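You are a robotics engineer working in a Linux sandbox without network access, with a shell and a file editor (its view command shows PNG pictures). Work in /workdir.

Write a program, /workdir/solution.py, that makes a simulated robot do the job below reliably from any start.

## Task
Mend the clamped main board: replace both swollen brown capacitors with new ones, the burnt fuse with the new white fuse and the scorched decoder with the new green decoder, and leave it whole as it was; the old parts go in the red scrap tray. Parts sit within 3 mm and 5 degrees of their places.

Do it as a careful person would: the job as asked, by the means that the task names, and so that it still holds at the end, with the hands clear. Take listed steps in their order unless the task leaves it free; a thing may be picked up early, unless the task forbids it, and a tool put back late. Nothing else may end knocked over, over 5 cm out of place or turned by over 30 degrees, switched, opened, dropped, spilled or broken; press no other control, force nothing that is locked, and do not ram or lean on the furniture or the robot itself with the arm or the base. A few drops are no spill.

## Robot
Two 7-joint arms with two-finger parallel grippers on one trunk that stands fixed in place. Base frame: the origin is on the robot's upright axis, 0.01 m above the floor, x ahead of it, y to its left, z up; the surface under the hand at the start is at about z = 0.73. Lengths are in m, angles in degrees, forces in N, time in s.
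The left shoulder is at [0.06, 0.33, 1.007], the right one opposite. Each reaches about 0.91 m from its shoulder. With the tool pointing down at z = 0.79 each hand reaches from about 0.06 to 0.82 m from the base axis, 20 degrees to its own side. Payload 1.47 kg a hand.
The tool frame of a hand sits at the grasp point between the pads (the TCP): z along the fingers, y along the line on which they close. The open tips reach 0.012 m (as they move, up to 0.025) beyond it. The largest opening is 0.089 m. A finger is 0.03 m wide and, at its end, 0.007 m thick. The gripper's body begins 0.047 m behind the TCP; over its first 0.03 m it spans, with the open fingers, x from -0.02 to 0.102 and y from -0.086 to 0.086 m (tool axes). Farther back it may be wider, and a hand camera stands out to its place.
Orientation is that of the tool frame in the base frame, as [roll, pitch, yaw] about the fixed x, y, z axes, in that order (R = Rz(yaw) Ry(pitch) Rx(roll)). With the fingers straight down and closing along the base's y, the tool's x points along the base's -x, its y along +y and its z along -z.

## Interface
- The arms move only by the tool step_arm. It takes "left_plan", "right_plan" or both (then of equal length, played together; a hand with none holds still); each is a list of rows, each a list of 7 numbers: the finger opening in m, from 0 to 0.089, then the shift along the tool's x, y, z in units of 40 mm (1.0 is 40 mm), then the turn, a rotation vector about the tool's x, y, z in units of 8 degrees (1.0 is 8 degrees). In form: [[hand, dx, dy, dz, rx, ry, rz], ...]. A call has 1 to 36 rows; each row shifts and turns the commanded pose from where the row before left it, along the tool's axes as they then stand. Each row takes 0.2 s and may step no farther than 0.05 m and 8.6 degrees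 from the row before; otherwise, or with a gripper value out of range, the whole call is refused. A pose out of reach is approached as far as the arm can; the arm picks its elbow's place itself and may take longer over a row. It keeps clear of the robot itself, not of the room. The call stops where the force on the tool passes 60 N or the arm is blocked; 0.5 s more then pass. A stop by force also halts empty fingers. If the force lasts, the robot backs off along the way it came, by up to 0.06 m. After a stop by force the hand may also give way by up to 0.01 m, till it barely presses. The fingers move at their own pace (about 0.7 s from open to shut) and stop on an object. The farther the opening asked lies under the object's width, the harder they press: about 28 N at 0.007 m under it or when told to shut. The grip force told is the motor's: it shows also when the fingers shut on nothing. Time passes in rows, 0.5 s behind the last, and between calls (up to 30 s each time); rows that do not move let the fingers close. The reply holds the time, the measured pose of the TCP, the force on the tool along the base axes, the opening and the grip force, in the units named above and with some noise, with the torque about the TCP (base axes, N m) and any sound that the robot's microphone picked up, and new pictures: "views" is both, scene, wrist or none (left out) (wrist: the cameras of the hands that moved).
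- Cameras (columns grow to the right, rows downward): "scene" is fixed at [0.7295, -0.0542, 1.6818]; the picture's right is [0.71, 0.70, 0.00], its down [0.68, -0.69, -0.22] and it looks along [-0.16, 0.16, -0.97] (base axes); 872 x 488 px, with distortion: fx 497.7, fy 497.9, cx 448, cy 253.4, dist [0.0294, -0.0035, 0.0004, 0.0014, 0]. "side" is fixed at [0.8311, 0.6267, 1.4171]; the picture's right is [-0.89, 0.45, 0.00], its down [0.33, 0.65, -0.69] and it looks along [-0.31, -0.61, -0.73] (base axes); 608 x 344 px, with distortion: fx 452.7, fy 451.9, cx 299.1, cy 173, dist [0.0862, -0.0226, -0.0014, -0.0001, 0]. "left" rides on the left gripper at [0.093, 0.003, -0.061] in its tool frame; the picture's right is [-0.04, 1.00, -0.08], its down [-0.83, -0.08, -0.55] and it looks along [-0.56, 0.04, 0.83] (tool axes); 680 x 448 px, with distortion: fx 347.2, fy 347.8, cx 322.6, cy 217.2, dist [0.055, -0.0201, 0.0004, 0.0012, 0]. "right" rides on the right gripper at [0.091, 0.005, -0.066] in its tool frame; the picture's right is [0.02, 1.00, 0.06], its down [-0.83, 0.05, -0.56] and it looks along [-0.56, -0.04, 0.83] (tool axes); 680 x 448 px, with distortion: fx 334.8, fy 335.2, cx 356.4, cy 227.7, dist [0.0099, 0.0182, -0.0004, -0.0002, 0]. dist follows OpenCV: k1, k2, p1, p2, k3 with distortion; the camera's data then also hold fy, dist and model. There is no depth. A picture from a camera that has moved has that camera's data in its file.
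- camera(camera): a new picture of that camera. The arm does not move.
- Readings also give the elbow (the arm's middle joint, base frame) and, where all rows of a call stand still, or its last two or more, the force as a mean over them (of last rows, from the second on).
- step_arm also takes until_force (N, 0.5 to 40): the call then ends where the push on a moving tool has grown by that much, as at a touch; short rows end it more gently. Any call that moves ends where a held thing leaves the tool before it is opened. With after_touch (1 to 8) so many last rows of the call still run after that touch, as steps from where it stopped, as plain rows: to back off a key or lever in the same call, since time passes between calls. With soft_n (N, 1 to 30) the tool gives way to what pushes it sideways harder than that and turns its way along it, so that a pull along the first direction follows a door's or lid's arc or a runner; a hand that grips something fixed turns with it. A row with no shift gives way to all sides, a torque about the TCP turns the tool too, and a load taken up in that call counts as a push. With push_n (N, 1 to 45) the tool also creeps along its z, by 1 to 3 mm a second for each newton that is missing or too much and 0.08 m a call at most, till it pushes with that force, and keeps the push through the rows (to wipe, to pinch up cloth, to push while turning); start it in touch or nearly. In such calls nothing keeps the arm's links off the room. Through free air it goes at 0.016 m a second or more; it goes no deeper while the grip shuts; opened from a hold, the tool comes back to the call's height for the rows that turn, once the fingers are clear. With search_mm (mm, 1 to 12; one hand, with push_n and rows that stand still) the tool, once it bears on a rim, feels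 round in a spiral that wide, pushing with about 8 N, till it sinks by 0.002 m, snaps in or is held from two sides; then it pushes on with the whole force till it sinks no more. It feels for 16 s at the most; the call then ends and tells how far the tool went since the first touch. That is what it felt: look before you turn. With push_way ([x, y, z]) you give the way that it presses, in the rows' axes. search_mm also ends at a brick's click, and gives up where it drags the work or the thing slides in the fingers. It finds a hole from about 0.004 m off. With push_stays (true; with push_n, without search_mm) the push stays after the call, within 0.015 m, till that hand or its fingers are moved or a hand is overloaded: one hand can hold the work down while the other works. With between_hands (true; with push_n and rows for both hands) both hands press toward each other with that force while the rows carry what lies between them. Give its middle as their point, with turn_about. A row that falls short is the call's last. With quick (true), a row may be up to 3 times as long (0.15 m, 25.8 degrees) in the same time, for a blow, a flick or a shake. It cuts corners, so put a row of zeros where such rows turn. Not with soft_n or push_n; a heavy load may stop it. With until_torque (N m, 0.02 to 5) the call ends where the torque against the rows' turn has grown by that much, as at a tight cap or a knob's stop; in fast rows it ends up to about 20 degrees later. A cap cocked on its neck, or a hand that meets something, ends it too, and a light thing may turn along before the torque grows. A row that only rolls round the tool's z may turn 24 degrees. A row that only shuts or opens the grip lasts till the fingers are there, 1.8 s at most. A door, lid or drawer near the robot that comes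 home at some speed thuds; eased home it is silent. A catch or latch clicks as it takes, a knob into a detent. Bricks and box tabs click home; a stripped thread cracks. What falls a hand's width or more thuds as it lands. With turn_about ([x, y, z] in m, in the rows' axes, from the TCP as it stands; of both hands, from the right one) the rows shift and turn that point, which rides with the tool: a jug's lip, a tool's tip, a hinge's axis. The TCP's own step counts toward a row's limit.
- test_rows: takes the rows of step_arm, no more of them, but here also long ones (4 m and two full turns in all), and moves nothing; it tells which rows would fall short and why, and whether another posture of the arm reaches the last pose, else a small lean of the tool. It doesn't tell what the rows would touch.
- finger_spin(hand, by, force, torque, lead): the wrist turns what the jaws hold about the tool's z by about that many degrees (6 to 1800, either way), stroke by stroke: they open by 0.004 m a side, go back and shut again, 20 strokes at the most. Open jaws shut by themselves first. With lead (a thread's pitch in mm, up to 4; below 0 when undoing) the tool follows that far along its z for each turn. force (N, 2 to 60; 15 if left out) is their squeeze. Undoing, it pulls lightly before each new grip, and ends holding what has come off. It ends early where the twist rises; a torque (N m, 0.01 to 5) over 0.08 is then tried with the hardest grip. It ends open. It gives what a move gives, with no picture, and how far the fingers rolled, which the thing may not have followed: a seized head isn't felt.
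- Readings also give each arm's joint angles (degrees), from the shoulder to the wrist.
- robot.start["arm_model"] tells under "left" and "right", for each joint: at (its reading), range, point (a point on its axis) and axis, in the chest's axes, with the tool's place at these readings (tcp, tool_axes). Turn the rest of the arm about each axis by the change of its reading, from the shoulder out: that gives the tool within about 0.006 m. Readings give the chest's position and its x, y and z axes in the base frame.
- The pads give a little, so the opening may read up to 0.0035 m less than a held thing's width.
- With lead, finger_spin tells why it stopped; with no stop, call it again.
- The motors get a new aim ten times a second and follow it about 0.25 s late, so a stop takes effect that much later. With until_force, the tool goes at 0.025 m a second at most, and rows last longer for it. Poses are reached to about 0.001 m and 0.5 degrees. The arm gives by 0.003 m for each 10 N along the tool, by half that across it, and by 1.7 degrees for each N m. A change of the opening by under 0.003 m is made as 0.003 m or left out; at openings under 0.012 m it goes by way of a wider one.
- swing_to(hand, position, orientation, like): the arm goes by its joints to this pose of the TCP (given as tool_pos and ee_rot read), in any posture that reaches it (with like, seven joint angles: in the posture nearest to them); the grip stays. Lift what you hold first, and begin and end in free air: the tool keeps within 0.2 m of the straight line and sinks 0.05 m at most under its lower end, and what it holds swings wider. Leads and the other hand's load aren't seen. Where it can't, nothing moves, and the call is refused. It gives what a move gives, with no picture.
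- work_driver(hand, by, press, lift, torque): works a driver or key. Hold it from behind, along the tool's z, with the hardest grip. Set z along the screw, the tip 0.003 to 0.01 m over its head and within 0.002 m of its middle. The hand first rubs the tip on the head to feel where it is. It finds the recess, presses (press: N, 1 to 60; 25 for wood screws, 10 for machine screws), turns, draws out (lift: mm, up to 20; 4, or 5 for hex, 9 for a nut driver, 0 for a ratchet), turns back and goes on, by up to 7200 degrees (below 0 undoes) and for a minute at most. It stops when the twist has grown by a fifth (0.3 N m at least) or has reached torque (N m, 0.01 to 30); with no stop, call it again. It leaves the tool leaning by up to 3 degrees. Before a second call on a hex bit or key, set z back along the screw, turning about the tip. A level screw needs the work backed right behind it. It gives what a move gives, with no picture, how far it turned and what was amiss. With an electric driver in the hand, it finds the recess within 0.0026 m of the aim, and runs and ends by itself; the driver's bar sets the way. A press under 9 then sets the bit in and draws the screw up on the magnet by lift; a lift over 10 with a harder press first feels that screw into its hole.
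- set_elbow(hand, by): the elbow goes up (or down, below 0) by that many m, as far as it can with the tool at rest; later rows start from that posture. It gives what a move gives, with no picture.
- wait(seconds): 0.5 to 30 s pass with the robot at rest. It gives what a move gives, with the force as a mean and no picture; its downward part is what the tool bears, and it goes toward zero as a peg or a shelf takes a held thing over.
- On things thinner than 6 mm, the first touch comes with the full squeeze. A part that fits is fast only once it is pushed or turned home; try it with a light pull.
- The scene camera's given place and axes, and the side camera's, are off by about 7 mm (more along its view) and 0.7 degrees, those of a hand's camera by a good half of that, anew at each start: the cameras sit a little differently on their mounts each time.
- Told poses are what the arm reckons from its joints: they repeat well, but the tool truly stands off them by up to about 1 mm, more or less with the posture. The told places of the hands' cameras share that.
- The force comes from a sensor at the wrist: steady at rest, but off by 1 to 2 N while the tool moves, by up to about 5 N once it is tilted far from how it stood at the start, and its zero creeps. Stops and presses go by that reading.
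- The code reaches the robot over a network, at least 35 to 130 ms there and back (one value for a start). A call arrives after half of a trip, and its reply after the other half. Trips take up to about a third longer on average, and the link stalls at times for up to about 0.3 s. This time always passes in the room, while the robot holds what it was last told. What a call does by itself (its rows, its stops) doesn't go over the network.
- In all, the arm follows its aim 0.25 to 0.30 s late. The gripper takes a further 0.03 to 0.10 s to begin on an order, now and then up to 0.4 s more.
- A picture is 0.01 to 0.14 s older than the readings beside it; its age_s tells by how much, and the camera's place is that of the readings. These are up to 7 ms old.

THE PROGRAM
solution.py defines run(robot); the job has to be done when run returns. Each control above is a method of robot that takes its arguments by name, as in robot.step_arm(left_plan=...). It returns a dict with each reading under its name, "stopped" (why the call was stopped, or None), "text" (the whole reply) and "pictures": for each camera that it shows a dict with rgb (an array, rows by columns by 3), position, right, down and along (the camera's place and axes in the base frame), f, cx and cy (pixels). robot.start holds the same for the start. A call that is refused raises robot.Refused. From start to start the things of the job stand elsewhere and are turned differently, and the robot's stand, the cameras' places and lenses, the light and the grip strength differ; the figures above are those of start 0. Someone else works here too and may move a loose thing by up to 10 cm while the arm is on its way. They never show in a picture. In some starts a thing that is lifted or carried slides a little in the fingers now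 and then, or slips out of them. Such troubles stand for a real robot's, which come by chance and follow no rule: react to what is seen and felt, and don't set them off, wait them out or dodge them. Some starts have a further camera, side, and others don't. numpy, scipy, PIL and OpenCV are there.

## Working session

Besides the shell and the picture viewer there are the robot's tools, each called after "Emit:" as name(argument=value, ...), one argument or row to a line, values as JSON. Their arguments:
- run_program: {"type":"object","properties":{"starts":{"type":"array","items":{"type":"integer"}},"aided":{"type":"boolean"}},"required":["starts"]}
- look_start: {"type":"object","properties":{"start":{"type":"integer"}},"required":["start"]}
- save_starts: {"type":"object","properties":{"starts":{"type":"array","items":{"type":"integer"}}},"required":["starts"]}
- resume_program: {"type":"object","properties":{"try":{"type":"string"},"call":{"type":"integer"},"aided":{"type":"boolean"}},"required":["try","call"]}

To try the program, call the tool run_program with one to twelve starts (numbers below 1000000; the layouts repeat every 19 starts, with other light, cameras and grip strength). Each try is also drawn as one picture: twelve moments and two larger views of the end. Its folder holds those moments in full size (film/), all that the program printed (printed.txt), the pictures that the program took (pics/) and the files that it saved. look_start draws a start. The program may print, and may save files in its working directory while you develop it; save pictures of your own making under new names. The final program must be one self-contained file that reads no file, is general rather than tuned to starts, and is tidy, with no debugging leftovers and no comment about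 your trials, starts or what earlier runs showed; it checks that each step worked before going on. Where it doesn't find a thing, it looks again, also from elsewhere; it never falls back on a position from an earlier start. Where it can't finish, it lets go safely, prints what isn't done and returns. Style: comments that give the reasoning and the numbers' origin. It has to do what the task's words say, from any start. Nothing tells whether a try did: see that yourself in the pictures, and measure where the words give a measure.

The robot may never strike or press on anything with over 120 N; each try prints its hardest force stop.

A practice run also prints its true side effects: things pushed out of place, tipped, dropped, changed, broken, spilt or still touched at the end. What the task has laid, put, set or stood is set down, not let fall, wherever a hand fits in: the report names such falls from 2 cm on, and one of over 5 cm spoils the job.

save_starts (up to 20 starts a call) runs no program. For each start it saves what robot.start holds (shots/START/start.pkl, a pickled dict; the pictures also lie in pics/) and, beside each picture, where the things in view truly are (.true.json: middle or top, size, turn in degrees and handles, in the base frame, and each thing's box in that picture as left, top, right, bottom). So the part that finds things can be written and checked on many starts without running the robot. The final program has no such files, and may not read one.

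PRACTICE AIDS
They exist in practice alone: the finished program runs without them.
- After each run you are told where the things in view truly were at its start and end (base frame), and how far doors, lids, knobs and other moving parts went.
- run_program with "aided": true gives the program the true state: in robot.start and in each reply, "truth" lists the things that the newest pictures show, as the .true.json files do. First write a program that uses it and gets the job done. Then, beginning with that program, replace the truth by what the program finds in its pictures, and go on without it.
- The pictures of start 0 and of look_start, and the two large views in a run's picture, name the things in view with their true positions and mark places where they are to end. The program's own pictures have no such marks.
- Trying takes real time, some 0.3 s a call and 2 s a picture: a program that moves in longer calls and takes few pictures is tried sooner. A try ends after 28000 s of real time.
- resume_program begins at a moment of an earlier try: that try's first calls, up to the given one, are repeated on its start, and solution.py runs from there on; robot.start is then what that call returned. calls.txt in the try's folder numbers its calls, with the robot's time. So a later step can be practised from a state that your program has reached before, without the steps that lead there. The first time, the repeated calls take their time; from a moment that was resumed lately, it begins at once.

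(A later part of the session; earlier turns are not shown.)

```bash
                             | resembles(rgb, samples[usable & (self.off_mat(around) > 0)]))

    def spot_loose(self, view, middle, half, step):
        """The likely new parts in a square of the ground, as (score, kind, pose). A part has bare
        ground round it, unlike a fold of cloth, and what is taken for one part is not used again."""
        ground = self.onto_ground(grid(shift(middle), half, half, step))
        seen, bare = (cv2.blur(np.float32(mask), (int(0.08 / step),) * 2) for mask in self.bare(view, ground))
        taken = [box.widened(1.5 * MM) for box in self.fixtures()] + [Box(self.tray, self.tray_size * [-1, -1, 0], self.tray_size)]
        taken += [kind.box(t, self.k).widened(5 * MM) for kind, t in self.loose if kind is COVER]
        found = []
        for kind in (CAPACITOR, DECODER, FUSE):
            points = ground + kind.footprint[2] * self.k / 2 * Z
            rgb, free = view.ground(points, taken)
            for score, t in kind.spot(rgb, free & (bare > 0.5 * seen), points, self.k, 3):
                if score > 0.4:
                    found.append((score, kind, t))
                    taken.append(Box(t, -self.k * kind.size * [0.55, 0.55, 0.85], self.k * kind.size * [0.55, 0.55, 0.85]))
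        return found
E
cat > src/d_job.py <<'E'


# ---------------------------------------------------------------- moving about and looking

HOVER = 0.045       # clears the tallest parts on the board, which stand 37 mm high


class Workplace:
    """The two arms over the bench: getting about, and finding where things are."""

    def __init__(self, robot):
        self.robot, self.bench = robot, Bench()
        self.arms = [Arm(robot, "left"), Arm(robot, "right")]

    def other(self, arm):
        return self.arms[arm is self.arms[0]]

    def nearest(self, point):
        return min(self.arms, key=lambda arm: np.linalg.norm(point - arm.shoulder))

    def load_boxes(self, arm):
        return [arm.load.box(arm.at @ arm.held, self.bench.k)] if arm.load else []

    def skin(self, arm):
        """Points on a hand and on what it holds, in the tool's frame."""
        load = [arm.load.box(arm.held, self.bench.k).surface(0.008)] if arm.load else []
        return np.vstack([hand_skin(round(arm.width, 3)), *load])

    def park(self, arm):
        """Out of the cameras' way and the other arm's: in front of its shoulder, a hand's length up."""
        place = pose(pointing_down(0), (0.35, arm.side * 0.38, 0.97))
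        if apart(arm.aim, place)[0] > 0.01:
            self.travel(arm, place, alone=False)

    def travel(self, arm, target, alone=True):
        """Go to a pose in free air: up, across by the joints, and down. The way is raised and drawn
        to the arm's own side until it is clear. Unless both hands work together, the other one parks."""
        other = self.other(arm)
        if alone:
            self.park(other)
        boxes = self.bench.obstacles() + hand_boxes(other.at, other.width) + self.load_boxes(other)
        skin, joints = self.skin(arm), arm.posture(target)
        if joints is None:
            raise Failed("a place is out of the %s arm's reach" % self.other(other).name)

        def room(poses):
            points = np.vstack([apply(t, skin) for t in poses])
            return min(box.distance(points).min() for box in boxes)

        distance, angle = apart(arm.aim, target)
        if distance < 0.12 and angle < 25 and arm.at_ease(arm.solve(target, arm.joints)):
            if room(blend(arm.aim, target, share) for share in np.linspace(0, 1, 6)) > 4 * MM:
                arm.move(target)
                return
        ways = []
        for extra in (0, 0.04, 0.08, 0.13, 0.2):
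            start, end = (shift(extra * np.array([-0.3, 0.5 * arm.side * (abs(t[1, 3]) < 0.25), 0.8])
                                + Z * max(0, self.bench.level(0) + 0.07 - apply(t, skin)[:, 2].min())) @ t
                          for t in (arm.aim, target))
            first, last = arm.solve(start, arm.joints), arm.solve(end, joints)
            if first is not None and last is not None:
                ways.append((room(arm.forward(q)[0] for q in np.linspace(first, last, 12)), start, end, last))
                if ways[-1][0] > 0.025:
                    break
        if not ways:
            raise Failed("no way was found for the %s arm" % arm.name)
        _, start, end, joints = max(ways, key=lambda way: way[0])
        if apart(arm.aim, start)[0] > MM:
            arm.move(pose(start, [*arm.aim[:2, 3], start[2, 3] - 0.8 / 0.3 * (arm.aim[0, 3] - start[0, 3])]), start)
        arm.swing(end, joints)
        if apart(end, target)[0] > MM:
            arm.move(pose(end, [*target[:2, 3], end[2, 3] - 0.8 / 0.3 * (target[0, 3] - end[0, 3])]), target)

    def look(self, arm=None):
        """A picture from a hand's camera, or from the scene camera."""
        name = arm.name if arm else "scene"
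        hands = [box for a in self.arms for box in hand_boxes(a.at, a.width)[:-2 if a is arm else None]]
        return View(self.robot.camera(camera=name)["pictures"][name], hands, arm.eye_correction if arm else np.zeros(6))

    def look_at(self, arm, point, distance, yaw=0, tilt=34):
        """A picture with the point a little above its middle, clear of the fingers. At a tilt of 34
        degrees the camera looks straight down; what is too far for that is viewed at a slant."""
        boxes = self.bench.obstacles()
        for slant, share, farther in itertools.product((0, 10, 20, 30, -15, -30), (1, 0.7, 0.4, 0), (1, 1.2)):
            attitude = pointing_down(heading(point - arm.shoulder) + yaw * share, tilt + slant)
            target = placed(attitude, apply(arm.eye, np.array([0, -0.15, 1]) * distance * farther), point)
            if hand_clear(target, arm.width, boxes, 0.045 if arm.load else 0.02) and arm.reaches(target):
                self.travel(arm, target)
                return self.look(arm)
        raise Failed("a place could not be viewed")

    def spot_board(self, view, middle, half):
        """Take the board's rough place from the biggest green rectangle in a view, if there is one.
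        The grey cover and the brown capacitors tell its ends apart."""
        bench = self.bench
        points = grid(shift([*middle[:2], bench.level(0)]), half, half, 0.004)
        rgb, seen = view.ground(points)
        score, t = best_rectangles(ramp(green(rgb), 0.3, 0.6) * seen, points, np.ptp(bench.PLATE, axis=0)[:2] * bench.k,
                                   angles=range(0, 180, 3))[0]
        if score < 0.4:
            return False
        tops = np.vstack([grid(shift(seat.place + seat.old.size[2] / 2 * Z), *seat.old.size[:2] / 2, 0.003).reshape(-1, 3)
                          for seat in (*bench.capacitors, bench.cover)]) * bench.k
        if bench.board_print is None:
            bench.board = min((t, t @ turn(Z, 180)), key=lambda t: green(view.colours(view.project(apply(t, tops)))).mean())
        else:
            bench.board = min((t, t @ turn(Z, 180)), key=lambda t: apart(t, bench.board)[1])
        return True

    def find_board(self, arm):
        """Find the board roughly and give a picture of it from above."""
        ahead = np.array([0.6, 0, self.bench.level(0)])      # the middle of what both arms reach
        for first_look in (self.look, lambda: self.look_at(arm, ahead, 0.38)):
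            if self.spot_board(first_look(), ahead, 0.4):
                view = self.look_at(arm, self.bench.board[:3, 3], 0.27)
                if self.spot_board(view, self.bench.board[:3, 3], 0.2):
                    return view
        raise Failed("the main board was not found")

    def calibrate(self, arm):
        """Find how the camera truly sits on a hand, together with the board's pose and scale: the
        hand's own fingers and the board's outline must fit in pictures from all sides."""
        bench, shots = self.bench, []
        for distance, yaw, tilt, opening in ((0.21, -80, 34, 0.02), (0.2, -30, 5, 0.05), (0.21, 0, 55, OPEN),
                                             (0.2, 30, 10, 0.02), (0.21, 80, 34, OPEN)):
            arm.set_grip(opening)
            shots.append((self.look_at(arm, bench.board[:3, 3], distance, yaw, tilt), arm.at, arm.width))
        correction = np.zeros(6)

        def corrected(view, place):
            return lambda x: view.t @ inverse(view.t @ nudge(correction + x[:6])) @ place(x)

        def board(x):
            return bench.board @ nudge([*x[6:9], 0, 0, x[9]])

        fingers = [Finger(view, width, side, corrected(view, lambda x, at=at: at))
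                   for view, at, width in shots for side in (-1, 1)]
        plates = [Outline(view, bench.PLATE, green, corrected(view, lambda x: scaled(board(x), bench.k + x[10])))
                  for view, _, _ in shots]
        correction = fit(fingers, (4, 4, 6, 0.3, 0.3, 0.3), (24, 12, 6, 3, 2))[0]
        x, support = fit(fingers + plates, (4, 4, 6, 0.5, 0.5, 0.5, 10, 10, 10, 3, 0.04), (20, 12, 6, 3, 2, 2))
        if support < 0.45:
            raise Failed("the %s camera's pictures of the board do not agree" % arm.name)
        arm.eye_correction, bench.board, bench.k = correction + x[:6], board(x), bench.k + x[10]
        for view, _, _ in shots:
            view.t = view.t @ nudge(arm.eye_correction)
        return [(view, scaled(bench.board, bench.k)) for view, _, _ in shots]

    def overview(self, arm):
        """A picture of this arm's half of the bench."""
        return self.look_at(arm, self.bench.board[:3, 3] + 0.2 * arm.side * Y, 0.36)

    def find_tray(self, views):
        bench = self.bench
        points = grid(shift([*bench.board[:2, 3], bench.level(bench.MAT_TOP)]), 0.3, 0.5, 0.004)
        rgb, seen = map(np.array, zip(*(view.ground(points) for view in views)))
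        size = bench.TRAY * bench.k if bench.tray is None else bench.tray_size
        score, t = best_rectangles((red(rgb) * seen).sum(0) / np.maximum(seen.sum(0), 1), points, 2 * size[:2],
                                   angles=range(0, 180, 5))[0]
        solid = Box(pose(), size * [-1, -1, 0], size).corners()
        x, support = fit([Outline(view, solid, red, lambda x: t @ nudge(x) @ np.diag([1 + x[6], 1 + x[7], 1, 1]), 0.3)
                          for view in views], (8, 8, 0.5, 0.1, 0.1, 5, 0.05, 0.05), (15, 8, 4, 3))
        if score < 0.3 or support < 0.35:
            raise Failed("the scrap tray was not found")
        bench.tray, bench.tray_size = t @ nudge(x), size * [1 + x[6], 1 + x[7], 1]

    def find_mat(self, views):
        bench = self.bench
        points = grid(shift([*bench.board[:2, 3], bench.level(bench.MAT_TOP)]), 0.25, 0.5, 0.004)
        standing = bench.fixtures() + [Box(bench.tray, bench.tray_size * [-1, -1, 0], bench.tray_size)]
        rgb, seen = map(np.array, zip(*(view.ground(points, standing) for view in views)))
        likeness = ((cool(rgb) * seen).sum(0) + 0.007) / (seen.sum(0) + 0.01)       # what is hidden is likely mat
        _, t = best_rectangles(likeness, points, np.multiply(bench.MAT[1][:2], 2 * bench.k * MM), angles=range(50, 131, 2))[0]
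        if apply(inverse(t), bench.tray[:3, 3])[0] < 0:
            t = t @ turn(Z, 180)

        def place(x):
            return scaled(t @ nudge(x), bench.k)

        edges = [Outline(view, block(*bench.MAT) * [1, 1, 0.02], cool, place, 0.5, standing) for view in views]
        t = t @ nudge(fit(edges, (15, 8, 0.05, 0.01, 0.01, 3), (20, 10, 5, 3))[0])
        holders = [Outline(view, block(*corners), red, place, 0.5) for view in views for corners in bench.HOLDERS]
        x, support = fit(edges + holders, (3, 3, 0.05, 0.01, 0.01, 1), (4, 3, 2))
        if support < 0.3:
            raise Failed("the mat was not found")
        bench.mat = t @ nudge(x)

    def survey(self):
        """Learn the cameras' places, the board with its print, the tray and the mat."""
        bench = self.bench = Bench()
        for arm in self.arms:
            arm.eye_correction = np.zeros(6)
            self.park(arm)
        self.find_board(self.arms[0])
        sightings, overviews = [], []
        for arm in self.arms:
            sightings += self.calibrate(arm)
            overviews.append(self.overview(arm))
        bench.board[2, 3] = np.mean([t[2, 3] for _, t in sightings])
        bench.k = np.mean([t[2, 2] for _, t in sightings])
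        bench.board_print = Print(sightings, 0.074, 0.044, bench.on_board())
        lid = shift(bench.cover.place + COVER.size[2] / 2 * Z)
        bench.cover_print = Print([(view, t @ lid) for view, t in sightings], *COVER.size[:2] / 2 - 2 * MM)
        self.find_tray(overviews)
        self.find_mat(overviews)
        for view in overviews:
            self.note_loose(view, view.t[:3, 3], 0.3, 0.0015)

    def register(self, view, seat):
        """Bring the board's pose up to date from its print, for it creeps on the mat as it is worked
        on. The fit is best at the seat, and it takes in this arm's own error there."""
        bench = self.bench
        behind = bench.on_board() + [box for arm in self.arms for box in self.load_boxes(arm)]
        rough = scaled(bench.board_print.search(view, scaled(bench.board, bench.k), 0.03, range(-10, 11, 2), behind),
                       1 / bench.k)
        patches = Patches(view, bench.board_print, lambda x: scaled(rough @ nudge(x), bench.k), seat.place, behind)
        x, support = fit([patches], (3, 3, 1, 0.5, 0.5, 2), (8, 3, 2))
        if support < 0.3:
            return False
        found, foot = rough @ nudge(x), seat.place * [1, 1, 0] * bench.k
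        bench.board = placed(turn(Z, heading(found[:3, 0])), foot, np.r_[apply(found, foot)[:2], bench.level(0)])
        return True

    def hover(self, arm, seat, t):
        """Go over a pose that is given in the board's frame, look where the board is now, and give
        that pose in the base frame."""
        bench = self.bench
        self.travel(arm, shift(HOVER * Z) @ bench.board @ t, alone=False)
        if not self.register(self.look(arm), seat):
            if not self.register(self.look_at(arm, bench.board[:3, 3], 0.22), seat):
                if not self.register(self.find_board(arm), seat):
                    raise Failed("the board's print was not recognised")
        if apart(arm.aim, shift(HOVER * Z) @ bench.board @ t)[0] > 5 * MM:
            self.travel(arm, shift(HOVER * Z) @ bench.board @ t, alone=False)
        return bench.board @ t

    def note_loose(self, view, middle, half, step):
        """Note the new parts that a view shows in a square, in place of those noted there before."""
        bench = self.bench
        found = [(kind, t) for _, kind, t in sorted(bench.spot_loose(view, middle, half, step), key=lambda f: -f[0])]

        def outdated(kind, t):
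            inside = np.abs(t[:2, 3] - middle[:2]).max() < half - 0.015 and view.sees(t[None, :3, 3], bench.fixtures())[0]
            return kind is not COVER and (inside or any(apart(t, new)[0] < 0.015 for _, new in found))

        bench.loose = found + [entry for entry in bench.loose if not outdated(*entry)]

    def take_note(self, kind, near, within):
        """Take the nearest part of a kind off the list of loose parts and give its pose, or None."""
        loose = self.bench.loose
        distance, index = min(((np.linalg.norm(t[:2, 3] - near[:2]), i) for i, (other, t) in enumerate(loose)
                               if other is kind), default=(np.inf, 0))
        return loose.pop(index)[1] if distance < within else None

    def examine(self, kind, place):
        """The exact pose of a part that seems to lie at a place, from two close-ups, or None."""
        bench, arm = self.bench, self.nearest(place)
        if arm.grip < OPEN:
            arm.set_grip(OPEN)
        views = [self.look_at(arm, place, 0.2)]
        self.note_loose(views[0], place, 0.13, 0.001)
        guess = self.take_note(kind, place, 0.12)
        if guess is None:
            return None
        along = kind.rest_frame(guess)[:3, 0] * 0.07        # this view shows an end
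        views.append(self.look_at(arm, guess[:3, 3] - along * np.sign(along @ (place - arm.shoulder)), 0.2))
        t, support = measure_lying(kind, views, guess, bench.k, (4, 4, 3, 4, 4, 10), bench.fixtures())
        if support < 0.55:
            return None
        rest = kind.rest_frame(t)
        flat = pose(turn(Z, heading(rest[:3, 0])), bench.onto_ground(t[:3, 3]) + kind.footprint[2] * bench.k / 2 * Z)
        if apart(rest, flat)[0] < 2 * MM and apart(rest, flat)[1] < 6:     # the ground's height is known better
            t, _ = measure_lying(kind, views, flat @ kind.lying, bench.k, (2, 2, 0.02, 0.02, 0.02, 4), bench.fixtures())
        return t @ key_turn(kind, [(view, t) for view in views], bench.k, True) if kind.prongs else t

    def find(self, kind):
        """The pose of a loose part: first where one was last seen, then all over the bench."""
        bench = self.bench
        for x, y in ((None, None), (0, 0.2), (0, -0.2), (-0.14, 0.05), (0.12, 0.05), (0.1, 0.3), (-0.12, 0.3), (-0.12, -0.2)):
            if x is not None:
                middle = bench.board[:3, 3] + [x, y, 0]
                self.note_loose(self.look_at(self.nearest(middle), middle, 0.33), middle, 0.28, 0.0013)
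            for place in [t[:3, 3] for other, t in bench.loose if other is kind]:
                t = self.examine(kind, place)
                if t is not None:
                    return t
        raise Failed("no %s was found" % kind.name)

    def find_cover(self):
        """The pose of the cover that was set aside, by the print on its top."""
        bench, lid = self.bench, shift(COVER.size[2] / 2 * Z)
        last = next(t for kind, t in bench.loose if kind is COVER)
        for distance, within, angles in ((0.2, 0.02, range(-12, 13, 4)), (0.28, 0.11, range(0, 360, 5)), (0.2, 0.02, range(0, 360, 5))):
            view = self.look_at(self.nearest(last[:3, 3]), last[:3, 3], distance)
            rough = scaled(bench.cover_print.search(view, scaled(last, bench.k) @ lid, within, angles) @ inverse(lid), 1 / bench.k)
            x, support = fit([Patches(view, bench.cover_print, lambda x: scaled(rough @ nudge(x), bench.k) @ lid)],
                             (3, 3, 0.05, 0.05, 0.05, 4), (6, 3, 2))
            if support > 0.3:
                last = rough @ nudge(x)
                if distance < 0.25:
                    self.take_note(COVER, last[:3, 3], 1)
                    return last
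        raise Failed("the shield cover was not found")


# ---------------------------------------------------------------- the repair

PLAY = 0.014        # open fingers leave 7 mm on each side of a part


class Repair(Workplace):
    """The steps of the job."""

    def seat_grips(self, arm, seat):
        """The grips with which an arm can work at a seat, in the part's frame, the best first."""
        bench = self.bench
        seated, boxes = bench.seated(seat), bench.obstacles(0.5 * MM, but=[seat])
        for grip in sorted(seat.new.seat_grips(bench.k), key=lambda grip: grip.cost + arm.strain(seated @ grip.t)):
            if grip.on(seated).clear(boxes, PLAY) and arm.reaches(shift(0.02 * Z) @ seated @ grip.t):
                yield grip

    def plan_pull(self, arm, seat):
        """A grip on the seated part, and a pose in the board's frame in which the other hand's shut
        fingers hold the board down. The closer they are to the part, the less it can lever the board up."""
        bench, helper = self.bench, self.other(arm)
        boxes, seated = bench.obstacles(3 * MM), bench.seated(seat)
        foot = np.multiply(bench.CLAMP[0][1][:2], MM)
        ahead = (heading(bench.board[:3, 0]) + 45) % 90 - 45
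        presses = []
        for x, y, lean in itertools.product(range(-68, 69, 8), range(-32, 33, 16), (45, 30)):
            spot = np.array([x, y, 0]) * MM
            lever = max(((foot + s * seat.place[:2]) / (foot + s * spot[:2])).max() for s in (-1, 1))
            t = placed(pointing_down(ahead, 0, -helper.side * lean), [0, -helper.side * 7 * MM, tip(0)],
                       apply(bench.board, spot * bench.k))
            if lever < 2.6 and hand_clear(shift(MM * Z) @ t, 0, boxes):
                presses.append((lever, t))
        grips = list(itertools.islice(self.seat_grips(arm, seat), 60))
        pairs = sorted(itertools.product(grips, presses), key=lambda p: p[0].cost + arm.strain(seated @ p[0].t) + p[1][0])
        for grip, (_, press) in pairs:
            hand = seated @ grip.t
            if (np.linalg.norm(apply(hand, -0.12 * Z) - apply(press, -0.12 * Z)) > 0.13
                    and hand_clear(hand, grip.width + PLAY, hand_boxes(press, 0), 0.01) and helper.reaches(press)):
                return grip, inverse(bench.board) @ press
        raise Failed("the hands cannot both get at the %s" % seat.old.name)

    def pull_out(self, arm, seat):
        """Pull a part straight up out of its seat, with a force that grows until it comes, while
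        the other hand holds the board down."""
        bench, helper = self.bench, self.other(arm)
        grip, press = self.plan_pull(arm, seat)
        self.park(arm)
        helper.set_grip(0)
        helper.move(shift(6 * MM * Z) @ self.hover(helper, seat, press), step=0.012)
        if not helper.touch(-0.012 * Z):
            raise Failed("the board was not felt")
        for force in (12, 20):
            helper.bear(force)
        arm.set_grip(grip.width + PLAY)
        target = self.hover(arm, seat, shift(seat.place * bench.k) @ grip.t)
        arm.settle(target)
        arm.close_on(seat.holds, bench.seated(seat), grip.width)
        arm.heard, start = "", arm.at
        for force in range(0, 49, 3):
            if force > 15:
                helper.bear(min(1.3 * force, 50))
            arm.bear(-force)
            if "pop" in arm.heard or arm.at[2, 3] > start[2, 3] + 5 * MM:
                seat.holds = None
                break
        else:
            raise Failed("the %s did not come out" % seat.old.name)
        arm.move(pose(start, [*start[:2, 3], arm.aim[2, 3]]), shift(HOVER * Z) @ start, step=0.008)
        helper.bear(0)
        self.park(helper)

    def put_down(self, arm, points, free, useful=lambda t: True):
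        """Set the held part down where a level map has most room for it and the fingers, turned so
        that its pose is useful. Gives that pose."""
        bench, kind = self.bench, arm.load
        step, boxes = np.linalg.norm(points[0, 1] - points[0, 0]), bench.obstacles(2 * MM)
        axes = unit([points[0, 1] - points[0, 0], points[1, 0] - points[0, 0]])
        room = np.float32(ndimage.distance_transform_edt(np.pad(free, 1)) - ndimage.distance_transform_edt(~np.pad(free, 1)))[1:-1, 1:-1] * step
        part = kind.box(arm.held, bench.k).surface(step)
        shape = np.vstack([part, hand_skin(round(arm.width + PLAY, 3))]) - arm.held[:3, 3]
        options = []
        for spin in range(-180, 180, 20):
            attitude = turn(Z, spin) @ pose(arm.level)
            around = apply(attitude, shape)
            lowest = min(around[len(part):, 2].min(), apply(attitude @ pose(arm.held), kind.solid * bench.k)[:, 2].min())
            cells = np.int32(np.round(around[around[:, 2] < lowest + 0.025] @ axes.T / step))
            size = np.abs(cells).max()
            footprint = np.zeros((2 * size + 1,) * 2, np.uint8)
            footprint[cells[:, 1] + size, cells[:, 0] + size] = 1
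            merit = (np.minimum(cv2.erode(room, footprint), 0.03)
                     - 0.03 * np.linalg.norm(points - points.mean((0, 1)), axis=-1))
            for index in np.argsort(-merit, axis=None)[:60:10]:
                t = placed(attitude, arm.held[:3, 3], points.reshape(-1, 3)[index] - lowest * Z)
                options.append((merit.flat[index] - 0.008 * (arm.strain(t) + abs(spin) / 180), t))
        for _, t in sorted(options, key=lambda option: -option[0]):
            if hand_clear(shift(2 * MM * Z) @ t, arm.width + PLAY, boxes) and arm.reaches(t) and useful(t @ arm.held):
                break
        else:
            raise Failed("there is no room to put the %s down" % kind.name)
        self.travel(arm, shift(HOVER * Z) @ t)
        arm.tare = arm.force
        if not arm.move(shift(8 * MM * Z) @ t, until_force=3) and not arm.touch(-0.02 * Z):
            raise Failed("no ground was felt under the %s" % kind.name)
        arm.bear(0.5)
        t = arm.at @ arm.held
        arm.set_grip(arm.width + PLAY)
        arm.move_by(HOVER * Z, step=0.015)
        return t

    def scrap(self, arm):
        """Lay the held part on a free piece of the tray's floor."""
        bench = self.bench
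        view = self.look_at(arm, bench.tray[:3, 3], 0.26)
        view.hands += self.load_boxes(arm)
        self.find_tray([view])
        points = grid(bench.tray @ shift(3 * MM * Z), *bench.tray_size[:2] - 6 * MM, 0.003)
        rgb, seen = view.ground(points)
        self.put_down(arm, points, ndimage.binary_closing(np.pad(resembles(rgb, rgb[seen]) & seen, 2, "edge"))[2:-2, 2:-2])

    def set_aside(self, arm, sideways=0.0, useful=lambda t: True):
        """Lay the held part on the bare table in front of the mat, where both arms reach easily."""
        bench, kind = self.bench, arm.load
        line = np.linspace((0.35, sideways, bench.level(bench.TABLE_TOP)), (0.48, sideways, bench.level(bench.TABLE_TOP)), 14)
        middle = line[np.abs(bench.off_mat(line) - 0.07).argmin()]
        view = self.look_at(arm, middle, 0.28)
        view.hands += self.load_boxes(arm)
        points = grid(shift(middle), 0.08, 0.14, 0.004)
        free = ndimage.binary_closing(bench.bare(view, points)[1]) & (bench.off_mat(points) > 0)
        t = self.put_down(arm, points, free, useful)
        bench.loose.insert(0, (kind, t))

    def choose_grip(self, options):
        """The cheapest (arm, grip) that is free and within reach, and the fingers' play; or None.
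        In a tight place, less play and a smaller margin have to do."""
        options = sorted(options, key=lambda option: option[1].cost + option[0].strain(option[1].t))
        for margin, play in ((3 * MM, PLAY), (2 * MM, 8 * MM), (0.5 * MM, 5 * MM)):
            boxes = self.bench.obstacles(margin)
            for arm, grip in options:
                if grip.clear(boxes, play) and arm.reaches(grip.t) and arm.reaches(shift(HOVER * Z) @ grip.t):
                    return arm, grip, play
        return None

    def pick_up(self, kind, t, arm, grip, play):
        """Lift a loose part, after a last look that it still lies at pose t."""
        bench = self.bench
        bench.loose.insert(0, (kind, t))
        up = unit(Z - grip.t[:3, 1] * grip.t[2, 1])         # in the plane of the pads
        arm.set_grip(grip.width + play)
        self.travel(arm, shift(HOVER * up) @ grip.t)
        x, support = fit(kind.outlines(self.look(arm), lambda x: moved(t, x), bench.k, bench.fixtures()),
                         (1, 1, 0.1, 0.1, 0.1, 2), (5, 3, 2))
        if support < 0.4:
            raise Failed("the %s is no longer where it was" % kind.name)
        grip, t = grip.on(moved(t, x) @ inverse(t)), moved(t, x)
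        above = kind.footprint[2] * bench.k + 4 * MM
        arm.settle(shift(above * up) @ grip.t)
        # So thin a part as a fuse needs the tips right on the ground, so for that they feel for it.
        if arm.touch(-up * (above + 2 * MM * isinstance(kind, Fuse))):
            short = (arm.at[:3, 3] - grip.t[:3, 3]) @ up
            arm.bear(0)
            arm.move_by(up * max(tip(grip.width) - tip(arm.grip) + 0.5 * MM, 0))
            if short > 2.5 * MM:
                raise Failed("the fingers met something beside the %s" % kind.name)
        arm.close_on(kind, t, grip.width)
        bench.loose.pop(0)
        arm.move_by(HOVER * Z, step=0.01)

    def fetch(self, seat):
        """Pick up the part for a seat, in a grip from which it can be fitted, and give that arm. A
        part that lies too far, too close to something or the wrong way round is first laid out."""
        bench, kind = self.bench, seat.new
        fitters = {arm: list(itertools.islice(self.seat_grips(arm, seat), 4)) for arm in self.arms}

        def ready(t):
            if kind is COVER:
                return self.choose_grip((arm, grip.on(t)) for arm in self.arms for grip in fitters[arm])
            return self.choose_grip((arm, grip) for arm in self.arms for grip in kind.ready_grips(t, bench.k)
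                                    if fitters[self.other(arm) if kind.prongs else arm])

        for _ in range(3):
            t = self.find_cover() if kind is COVER else self.find(kind)
            choice = ready(t)
            if choice:
                self.pick_up(kind, t, *choice)
                return choice[0]
            choice = self.choose_grip(itertools.product(self.arms, kind.any_grips(t, bench.k)))
            if not choice:
                break
            self.pick_up(kind, t, *choice)
            self.set_aside(choice[0], 0.05 * choice[0].side, ready)
        bench.loose.append((kind, t))
        raise Failed("the %s cannot be gripped where it lies" % kind.name)

    def measure_held(self, arm, sightings, either_end):
        """Find how a part sits in a hand from (view, the hand's pose); the first is the hand's own.
        The pads leave it free only in their plane. The two arms may disagree by a millimetre."""
        kind, k = arm.load, self.bench.k

        def place(index):
            return lambda x: shift(x[6:] * MM * (index > 0)) @ sightings[index][1] @ moved(arm.held, x)

        outlines = [o for i, (view, _) in enumerate(sightings) for o in kind.outlines(view, place(i), k)]
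        x, support = fit(outlines, (4, 0.3, 4, 1.5, 8, 1.5, 1, 1, 1), (16, 10, 6, 3, 2, 2))
        if support < 0.4:
            raise Failed("the %s does not sit in the fingers as it should" % kind.name)
        turned = key_turn(kind, [(view, place(i)(x)) for i, (view, _) in enumerate(sightings)], k, either_end)
        arm.held = moved(arm.held, x) @ turned

    def meeting_pose(self, giver):
        """Where a hand offers a part: low over the bare table, leaning so that the hands form a V."""
        return pose(pointing_down(90 * giver.side, -45), (0.43, 0, self.bench.level(0) + 0.09))

    def hand_over(self, giver, seat):
        """The other hand takes the part by its top, in a grip that suits the seat."""
        taker, kind = self.other(giver), giver.load
        self.travel(giver, self.meeting_pose(giver))
        sightings = [(self.look(giver), giver.at)]
        self.measure_held(giver, sightings, True)
        part, boxes = giver.at @ giver.held, hand_boxes(giver.at, giver.width)
        for grip in self.seat_grips(taker, seat):
            before = part @ shift(0.05 * Z) @ grip.t
            if (all(hand_clear(part @ grip.t, grip.width + play, boxes, MM) for play in (0, PLAY))
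                    and taker.reaches(before) and taker.at_ease(taker.solve(part @ grip.t, taker.posture(before)))):
                break
        else:
            raise Failed("the %s cannot be handed over as it is held" % kind.name)
        taker.set_grip(grip.width + PLAY)
        self.travel(taker, before, alone=False)
        self.measure_held(giver, sightings + [(self.look(taker), giver.at)], False)
        seen = giver.at @ giver.held
        part = frame(seen[:3, 2], part[:3, 1], seen[:3, 3])
        taker.settle(part @ shift(0.02 * Z) @ grip.t)
        if taker.move(part @ grip.t, until_force=4):
            raise Failed("the fingers bumped into the %s" % kind.name)
        taker.close_on(kind, seen, grip.width)
        giver.set_grip(OPEN)
        return taker

    def inspect(self, arm):
        """Turn a held part before the other hand's camera. Views from several sides tell the part's
        place in the fingers apart from any disagreement between the arms."""
        watcher, start, wrist = self.other(arm), arm.aim, arm.joints[6]
        boxes = hand_boxes(watcher.at, watcher.width) + self.bench.obstacles()
        rolls = [0]
        for way in (1, -1):
            for roll in range(20 * way, 140 * way, 20 * way):
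                if (not arm.at_ease(np.r_[arm.joints[:6], wrist + roll]) or max(rolls) - roll > 140
                        or not hand_clear(start @ turn(Z, roll), arm.width, boxes, 4 * MM)):
                    break
                rolls.append(roll)
        sightings = [(self.look(arm), arm.at)]
        for roll in sorted({min(rolls), (min(rolls) + max(rolls)) / 2, max(rolls)}):
            arm.move(start @ turn(Z, roll))
            sightings.append((self.look(watcher), arm.at))
        self.measure_held(arm, sightings, False)
        arm.move(arm.aim @ shift(-0.05 * Z))
        self.park(watcher)

    def push_in(self, arm, seat):
        """Bring the held part down into its seat and press until it snaps home."""
        bench, kind = self.bench, seat.new
        ways = [shift(seat.place * bench.k) @ turn(Z, yaw) @ inverse(arm.held) for yaw in ((0, 180) if kind is FUSE else (0,))]
        home = self.hover(arm, seat, min(ways, key=lambda t: arm.strain(bench.board @ t) - 9 * arm.reaches(bench.board @ t)))
        arm.settle(shift(0.011 * Z) @ home)
        arm.heard = ""
        if arm.touch(-0.015 * Z):
            arm.bear(5)
            if kind.prongs or arm.at[2, 3] > home[2, 3] + 2.5 * MM:
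                arm.move(*[arm.aim] * 3, push_n=15, push_way=(-arm.aim[2, :3]).tolist(), search_mm=3)
            for force in range(10, 47, 6):
                off = arm.at[:3, 3] - home[:3, 3]
                if "snap" in arm.heard or not -3 * MM < off[2] < 5 * MM or np.linalg.norm(off[:2]) > 4 * MM:
                    break
                arm.bear(force)
            arm.bear(0)
        if "snap" not in arm.heard:
            arm.move_by(HOVER * Z, step=0.008)
            return False
        arm.bear(0)
        seat.holds = kind
        arm.set_grip(arm.width + PLAY)
        arm.move_by(HOVER * Z, step=0.012)
        return True

    def fit_new(self, seat):
        arm = self.fetch(seat)
        if seat.new.prongs:
            arm = self.hand_over(arm, seat)
            self.inspect(arm)
        for _ in range(3):
            if self.push_in(arm, seat):
                return
        raise Failed("the %s did not go in" % seat.new.name)

    def remove(self, seat):
        arm = self.nearest(self.bench.tray[:3, 3])
        self.pull_out(arm, seat)
        if seat.old is COVER:
            self.set_aside(arm, 0.17 * arm.side)
        else:
            self.scrap(arm)

    def let_go(self):
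        """After a mishap: take the hands out of the work, and lay down what they hold."""
        for arm in self.arms:
            arm.move_by(0.04 * Z - 0.02 * arm.aim[:3, 2], step=0.01)
        for arm in self.arms:
            if arm.load:
                self.set_aside(arm, 0.05 * arm.side)

    def attempt(self, step, *arguments, tries=3):
        for _ in range(tries):
            try:
                step(*arguments)
                return True
            except Failed as trouble:
                print("Trouble:", trouble)
                self.let_go()
        return False

    def mend(self):
        if not self.attempt(self.survey):
            return
        bench = self.bench
        for seat in bench.capacitors:
            self.attempt(self.remove, seat)
        for seat in bench.capacitors:
            self.attempt(self.fit_new, seat)
        self.attempt(self.remove, bench.fuse)
        self.attempt(self.fit_new, bench.fuse)
        self.attempt(self.remove, bench.cover)
        self.attempt(self.remove, bench.decoder)
        self.attempt(self.fit_new, bench.decoder)
        self.attempt(self.fit_new, bench.cover)
        for arm in self.arms:
            self.park(arm)


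def run(robot):
    Repair(robot).mend()
E
python - <<'E'
s=open('/workdir/src/b2_parts.py').read()
s=s.replace('''        self.footprint = np.abs(self.lying[:3, :3] @ self.size)
''','''        self.footprint = np.abs(self.lying[:3, :3] @ self.size)
        self.solid = np.vstack([self.body] + [np.array([x * MM, 0, -self.size[2] / 2 - self.PRONG_LENGTH * MM])
                                              for x, _, _ in self.prongs])
''')
open('/workdir/src/b2_parts.py','w').write(s)
s=open('/workdir/src/c_arm.py').read()
s=s.replace("self.load, self.held = kind, inverse(self.at) @ t","self.load, self.held, self.level = kind, inverse(self.at) @ t, self.at")
open('/workdir/src/c_arm.py','w').write(s)
E
cat > dev/log.py <<'E'


import pickle, time as _time, traceback as _tb
class Logged:
    def __init__(s,robot):
        s.r=robot; s.start=robot.start; s.Refused=robot.Refused; s.n=0; s.f=open('log.txt','w'); s.t0=_time.time(); s.rec=[('start',s.slim(robot.start))]; s.truth={}
    def slim(s,r):
        r=dict(r); r['pictures']={c:dict(p,rgb=cv2.imencode('.webp',p['rgb'],[cv2.IMWRITE_WEBP_QUALITY,101])[1] if 0 else cv2.imencode('.png',p['rgb'],[cv2.IMWRITE_PNG_COMPRESSION,1])[1]) for c,p in (r.get('pictures') or {}).items()}; return r
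    def note(s,*a): print('#',*a,file=s.f); s.f.flush()
    def __getattr__(s,name):
        def call(**k):
            try: r=getattr(s.r,name)(**k)
            except s.Refused as e: s.note('REFUSED',name,e); s.rec.append((name,str(e))); raise
            s.n+=1
            if not hasattr(s.r,'replay'): s.rec.append((name,s.slim(r)))
            h=k.get('hand') or ('left' if 'left_plan' in k else 'right')
            if 'time' in r and h+'_tool_pos' in r:
                o=' '.join('%s=%s'%(a[:6],b) for a,b in k.items() if a not in('left_plan','right_plan','position','orientation','like','hand','push_way'))
                st=(r['stopped'] or '').replace('the force on the tool changed by as much as was asked','TOUCH').split('; the commanded')[0]
                print(s.n,r['time'],name[:2],h[0].upper(),len(k.get(h+'_plan',[])),o,np.array(r[h+'_tool_pos'])*1000,'F',np.array(r[h+'_force']),'w',round(r[h+'_grip_width']*1000,1),*([np.int32(r[h+'_joint angles'])] if name=='swing_to' else []),st,r.get('heard') or '',file=s.f)
            else: print(s.n,name,k.get('camera') or r['text'],file=s.f)
            s.f.flush(); s.last=r
            return r
        return call
def _show(v):
    if isinstance(v,np.ndarray) and v.shape==(4,4): return 'T(%s %s)'%(v[:3,3]*1000,Rotation.from_matrix(v[:3,:3]).as_euler('xyz',degrees=True).round())
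    if isinstance(v,np.ndarray): return str(v*(1000 if v.shape==(3,) else 1)) if v.size<13 else '.'
    if isinstance(v,(tuple,list)): return '('+' '.join(_show(a) for a in v)+')' if len(v)<9 else '.'
    if isinstance(v,float): return '%.3g'%v
    if isinstance(v,Grip): return 'Grip(%s %.1f c%.1f)'%(_show(v.t),v.width*1000,v.cost)
    if isinstance(v,Seat): return 'seat:'+v.new.name.split()[-1]
    return getattr(v,'name',None) or (str(v) if isinstance(v,(int,bool,str,np.bool_,type(None))) else '.')
_run=run
def run(robot):
    import warnings; warnings.simplefilter('ignore')
    np.set_printoptions(precision=1,suppress=True,linewidth=220,formatter={'float':lambda v:'%.1f'%v,'int':str})
    L=Logged(robot); G=globals()
    def wrap(f,name,args=True):
        def g(*a,**k):
            t0=_time.process_time()
            if name in('remove','fit_new','scrap','set_aside','hand_over','inspect','push_in','let_go','pick_up','survey','drag'): L.note('>>',name,_show(a[1:]))
            try: r=f(*a,**k)
            except Failed as e:
                if not hasattr(e,'told'): e.told=1; L.note('FAILED in',name,e)
                raise
            if name=='fit': L.note('  fit',_tb.extract_stack(limit=2)[0].name,r[0],'%.2f'%r[1])
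            elif name in('measure_held',): L.note(name,_show(a[1].held))
            elif name in('register','calibrate','survey'): L.note(name,_show(a[0].bench.board),'%.4f'%a[0].bench.k,*([_show(a[0].bench.mat),_show(a[0].bench.tray)] if name=='survey' else []))
            elif r is not None or name in('choose_grip','examine'): L.note(name,'->',_show(r),'%.1fs'%(_time.process_time()-t0))
            return r
        return g
    G['fit']=wrap(G['fit'],'fit')
    for c,names in((Repair,'remove fit_new scrap set_aside hand_over inspect push_in let_go pick_up survey calibrate register examine find_cover plan_pull put_down choose_grip measure_held drag'),(Bench,'spot_loose')):
        for n in names.split():
            if hasattr(c,n): setattr(c,n,wrap(getattr(c,n),n))
    try: _run(L)
    except Exception: L.note(_tb.format_exc()); print(_tb.format_exc()[-400:])
    finally:
        L.note('END real %.0f s cpu %.0f'%(_time.time()-L.t0,_time.process_time()))
        if not hasattr(robot,'replay'): pickle.dump(L.rec,open('rec.pkl','wb'))
E
cat > build.sh <<'E'
cd /workdir; if [ "$1" = final ]; then cat src/*.py > solution.py; else cat src/*.py dev/log.py > solution.py; fi; python -c "import ast;ast.parse(open('solution.py').read())"; python -m pyflakes solution.py 2>/dev/null | head
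E
sh build.sh; df -h /workdir | tail -1; du -sh runs
```

```text
/dev/vda        252G  1.9G   80G   3% /
370M	runs
```

Emit:
run_program(
  starts=[4],
  aided=true,
)

```text
start 4: the program ran to its end; ended at 947 s after 594 calls; force stops 0; side effects: mb fuse is still touched; picture: runs/012_start4/film.png
truly, at the start (base frame, m): clamped main board middle [0.617, -0.026, 0.768], turned -92.0 degrees; new blue capacitor middle [0.74, -0.036, 0.753], turned 89.0 degrees; new blue capacitor middle [0.784, 0.199, 0.753], turned 166.0 degrees; new white fuse middle [0.547, 0.236, 0.753], turned -108.0 degrees; new green decoder middle [0.516, -0.032, 0.754], turned 20.0 degrees; tin shield cover middle [0.633, -0.074, 0.792], turned -92.0 degrees; swollen brown capacitor middle [0.593, 0.039, 0.793], turned -92.0 degrees; swollen brown capacitor middle [0.649, 0.036, 0.793], turned -92.0 degrees; burnt fuse middle [0.58, -0.023, 0.784], turned -92.0 degrees; red scrap tray top [0.645, -0.255, 0.754], turned -89.0 degrees; red scrap tray middle [0.645, -0.255, 0.763], turned -89.0 degrees; slate work mat middle [0.616, -0.017, 0.751], turned -89.0 degrees; blue cloth middle [0.602, -0.528, 0.763], its own corners [[0.733, -0.574, 0.743], [0.687, -0.5, 0.743], [0.537, -0.467, 0.743], [0.473, -0.611, 0.764]], 28% lying open
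truly, at the end (base frame, m): clamped main board middle [0.617, -0.026, 0.768], turned -92.0 degrees; new blue capacitor middle [0.414, -0.048, 0.76], turned -94.0 degrees; new blue capacitor middle [0.649, 0.037, 0.794], turned -92.0 degrees; new white fuse middle [0.436, -0.027, 0.935], turned -108.0 degrees; new green decoder middle [0.516, -0.032, 0.754], turned 20.0 degrees; tin shield cover middle [0.633, -0.074, 0.792], turned -92.0 degrees; swollen brown capacitor middle [0.676, -0.221, 0.764], turned 56.0 degrees; swollen brown capacitor middle [0.662, -0.281, 0.764], turned -156.0 degrees; burnt fuse middle [0.58, -0.023, 0.784], turned -92.0 degrees; red scrap tray top [0.645, -0.255, 0.754], turned -89.0 degrees; slate work mat middle [0.616, -0.017, 0.751], turned -89.0 degrees; red scrap tray middle [0.645, -0.255, 0.763], turned -89.0 degrees
Trouble: the new capacitor slipped out of the right hand
Trouble: no new capacitor was found
Trouble: a move of the right arm was refused (it found no way there; nothing moved)
Trouble: the new capacitor is no longer where it was
Trouble: the hands cannot both get at the burnt fuse
Trouble: the hands cannot both get at the burnt fuse
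Trouble: the hands cannot both get at the burnt fuse
Trouble: the right arm did not get there (out of reach)
Trouble: a move of the right arm was refused (it found no way there; nothing moved)
06, in swing
    stopped = self.order(self.robot.swing_to, hand=self.name, position=target[:3, 3].tolist(),
                         orientation=angles.tolist(), like=joints.tolist())
  File "solution.py", line 878, in order
    raise Failed("a move of the %s arm was refused (%s)" % (self.name, refusal))
<run_path>.Failed: a move of the right arm was refused (it found no way there; nothing moved)
```

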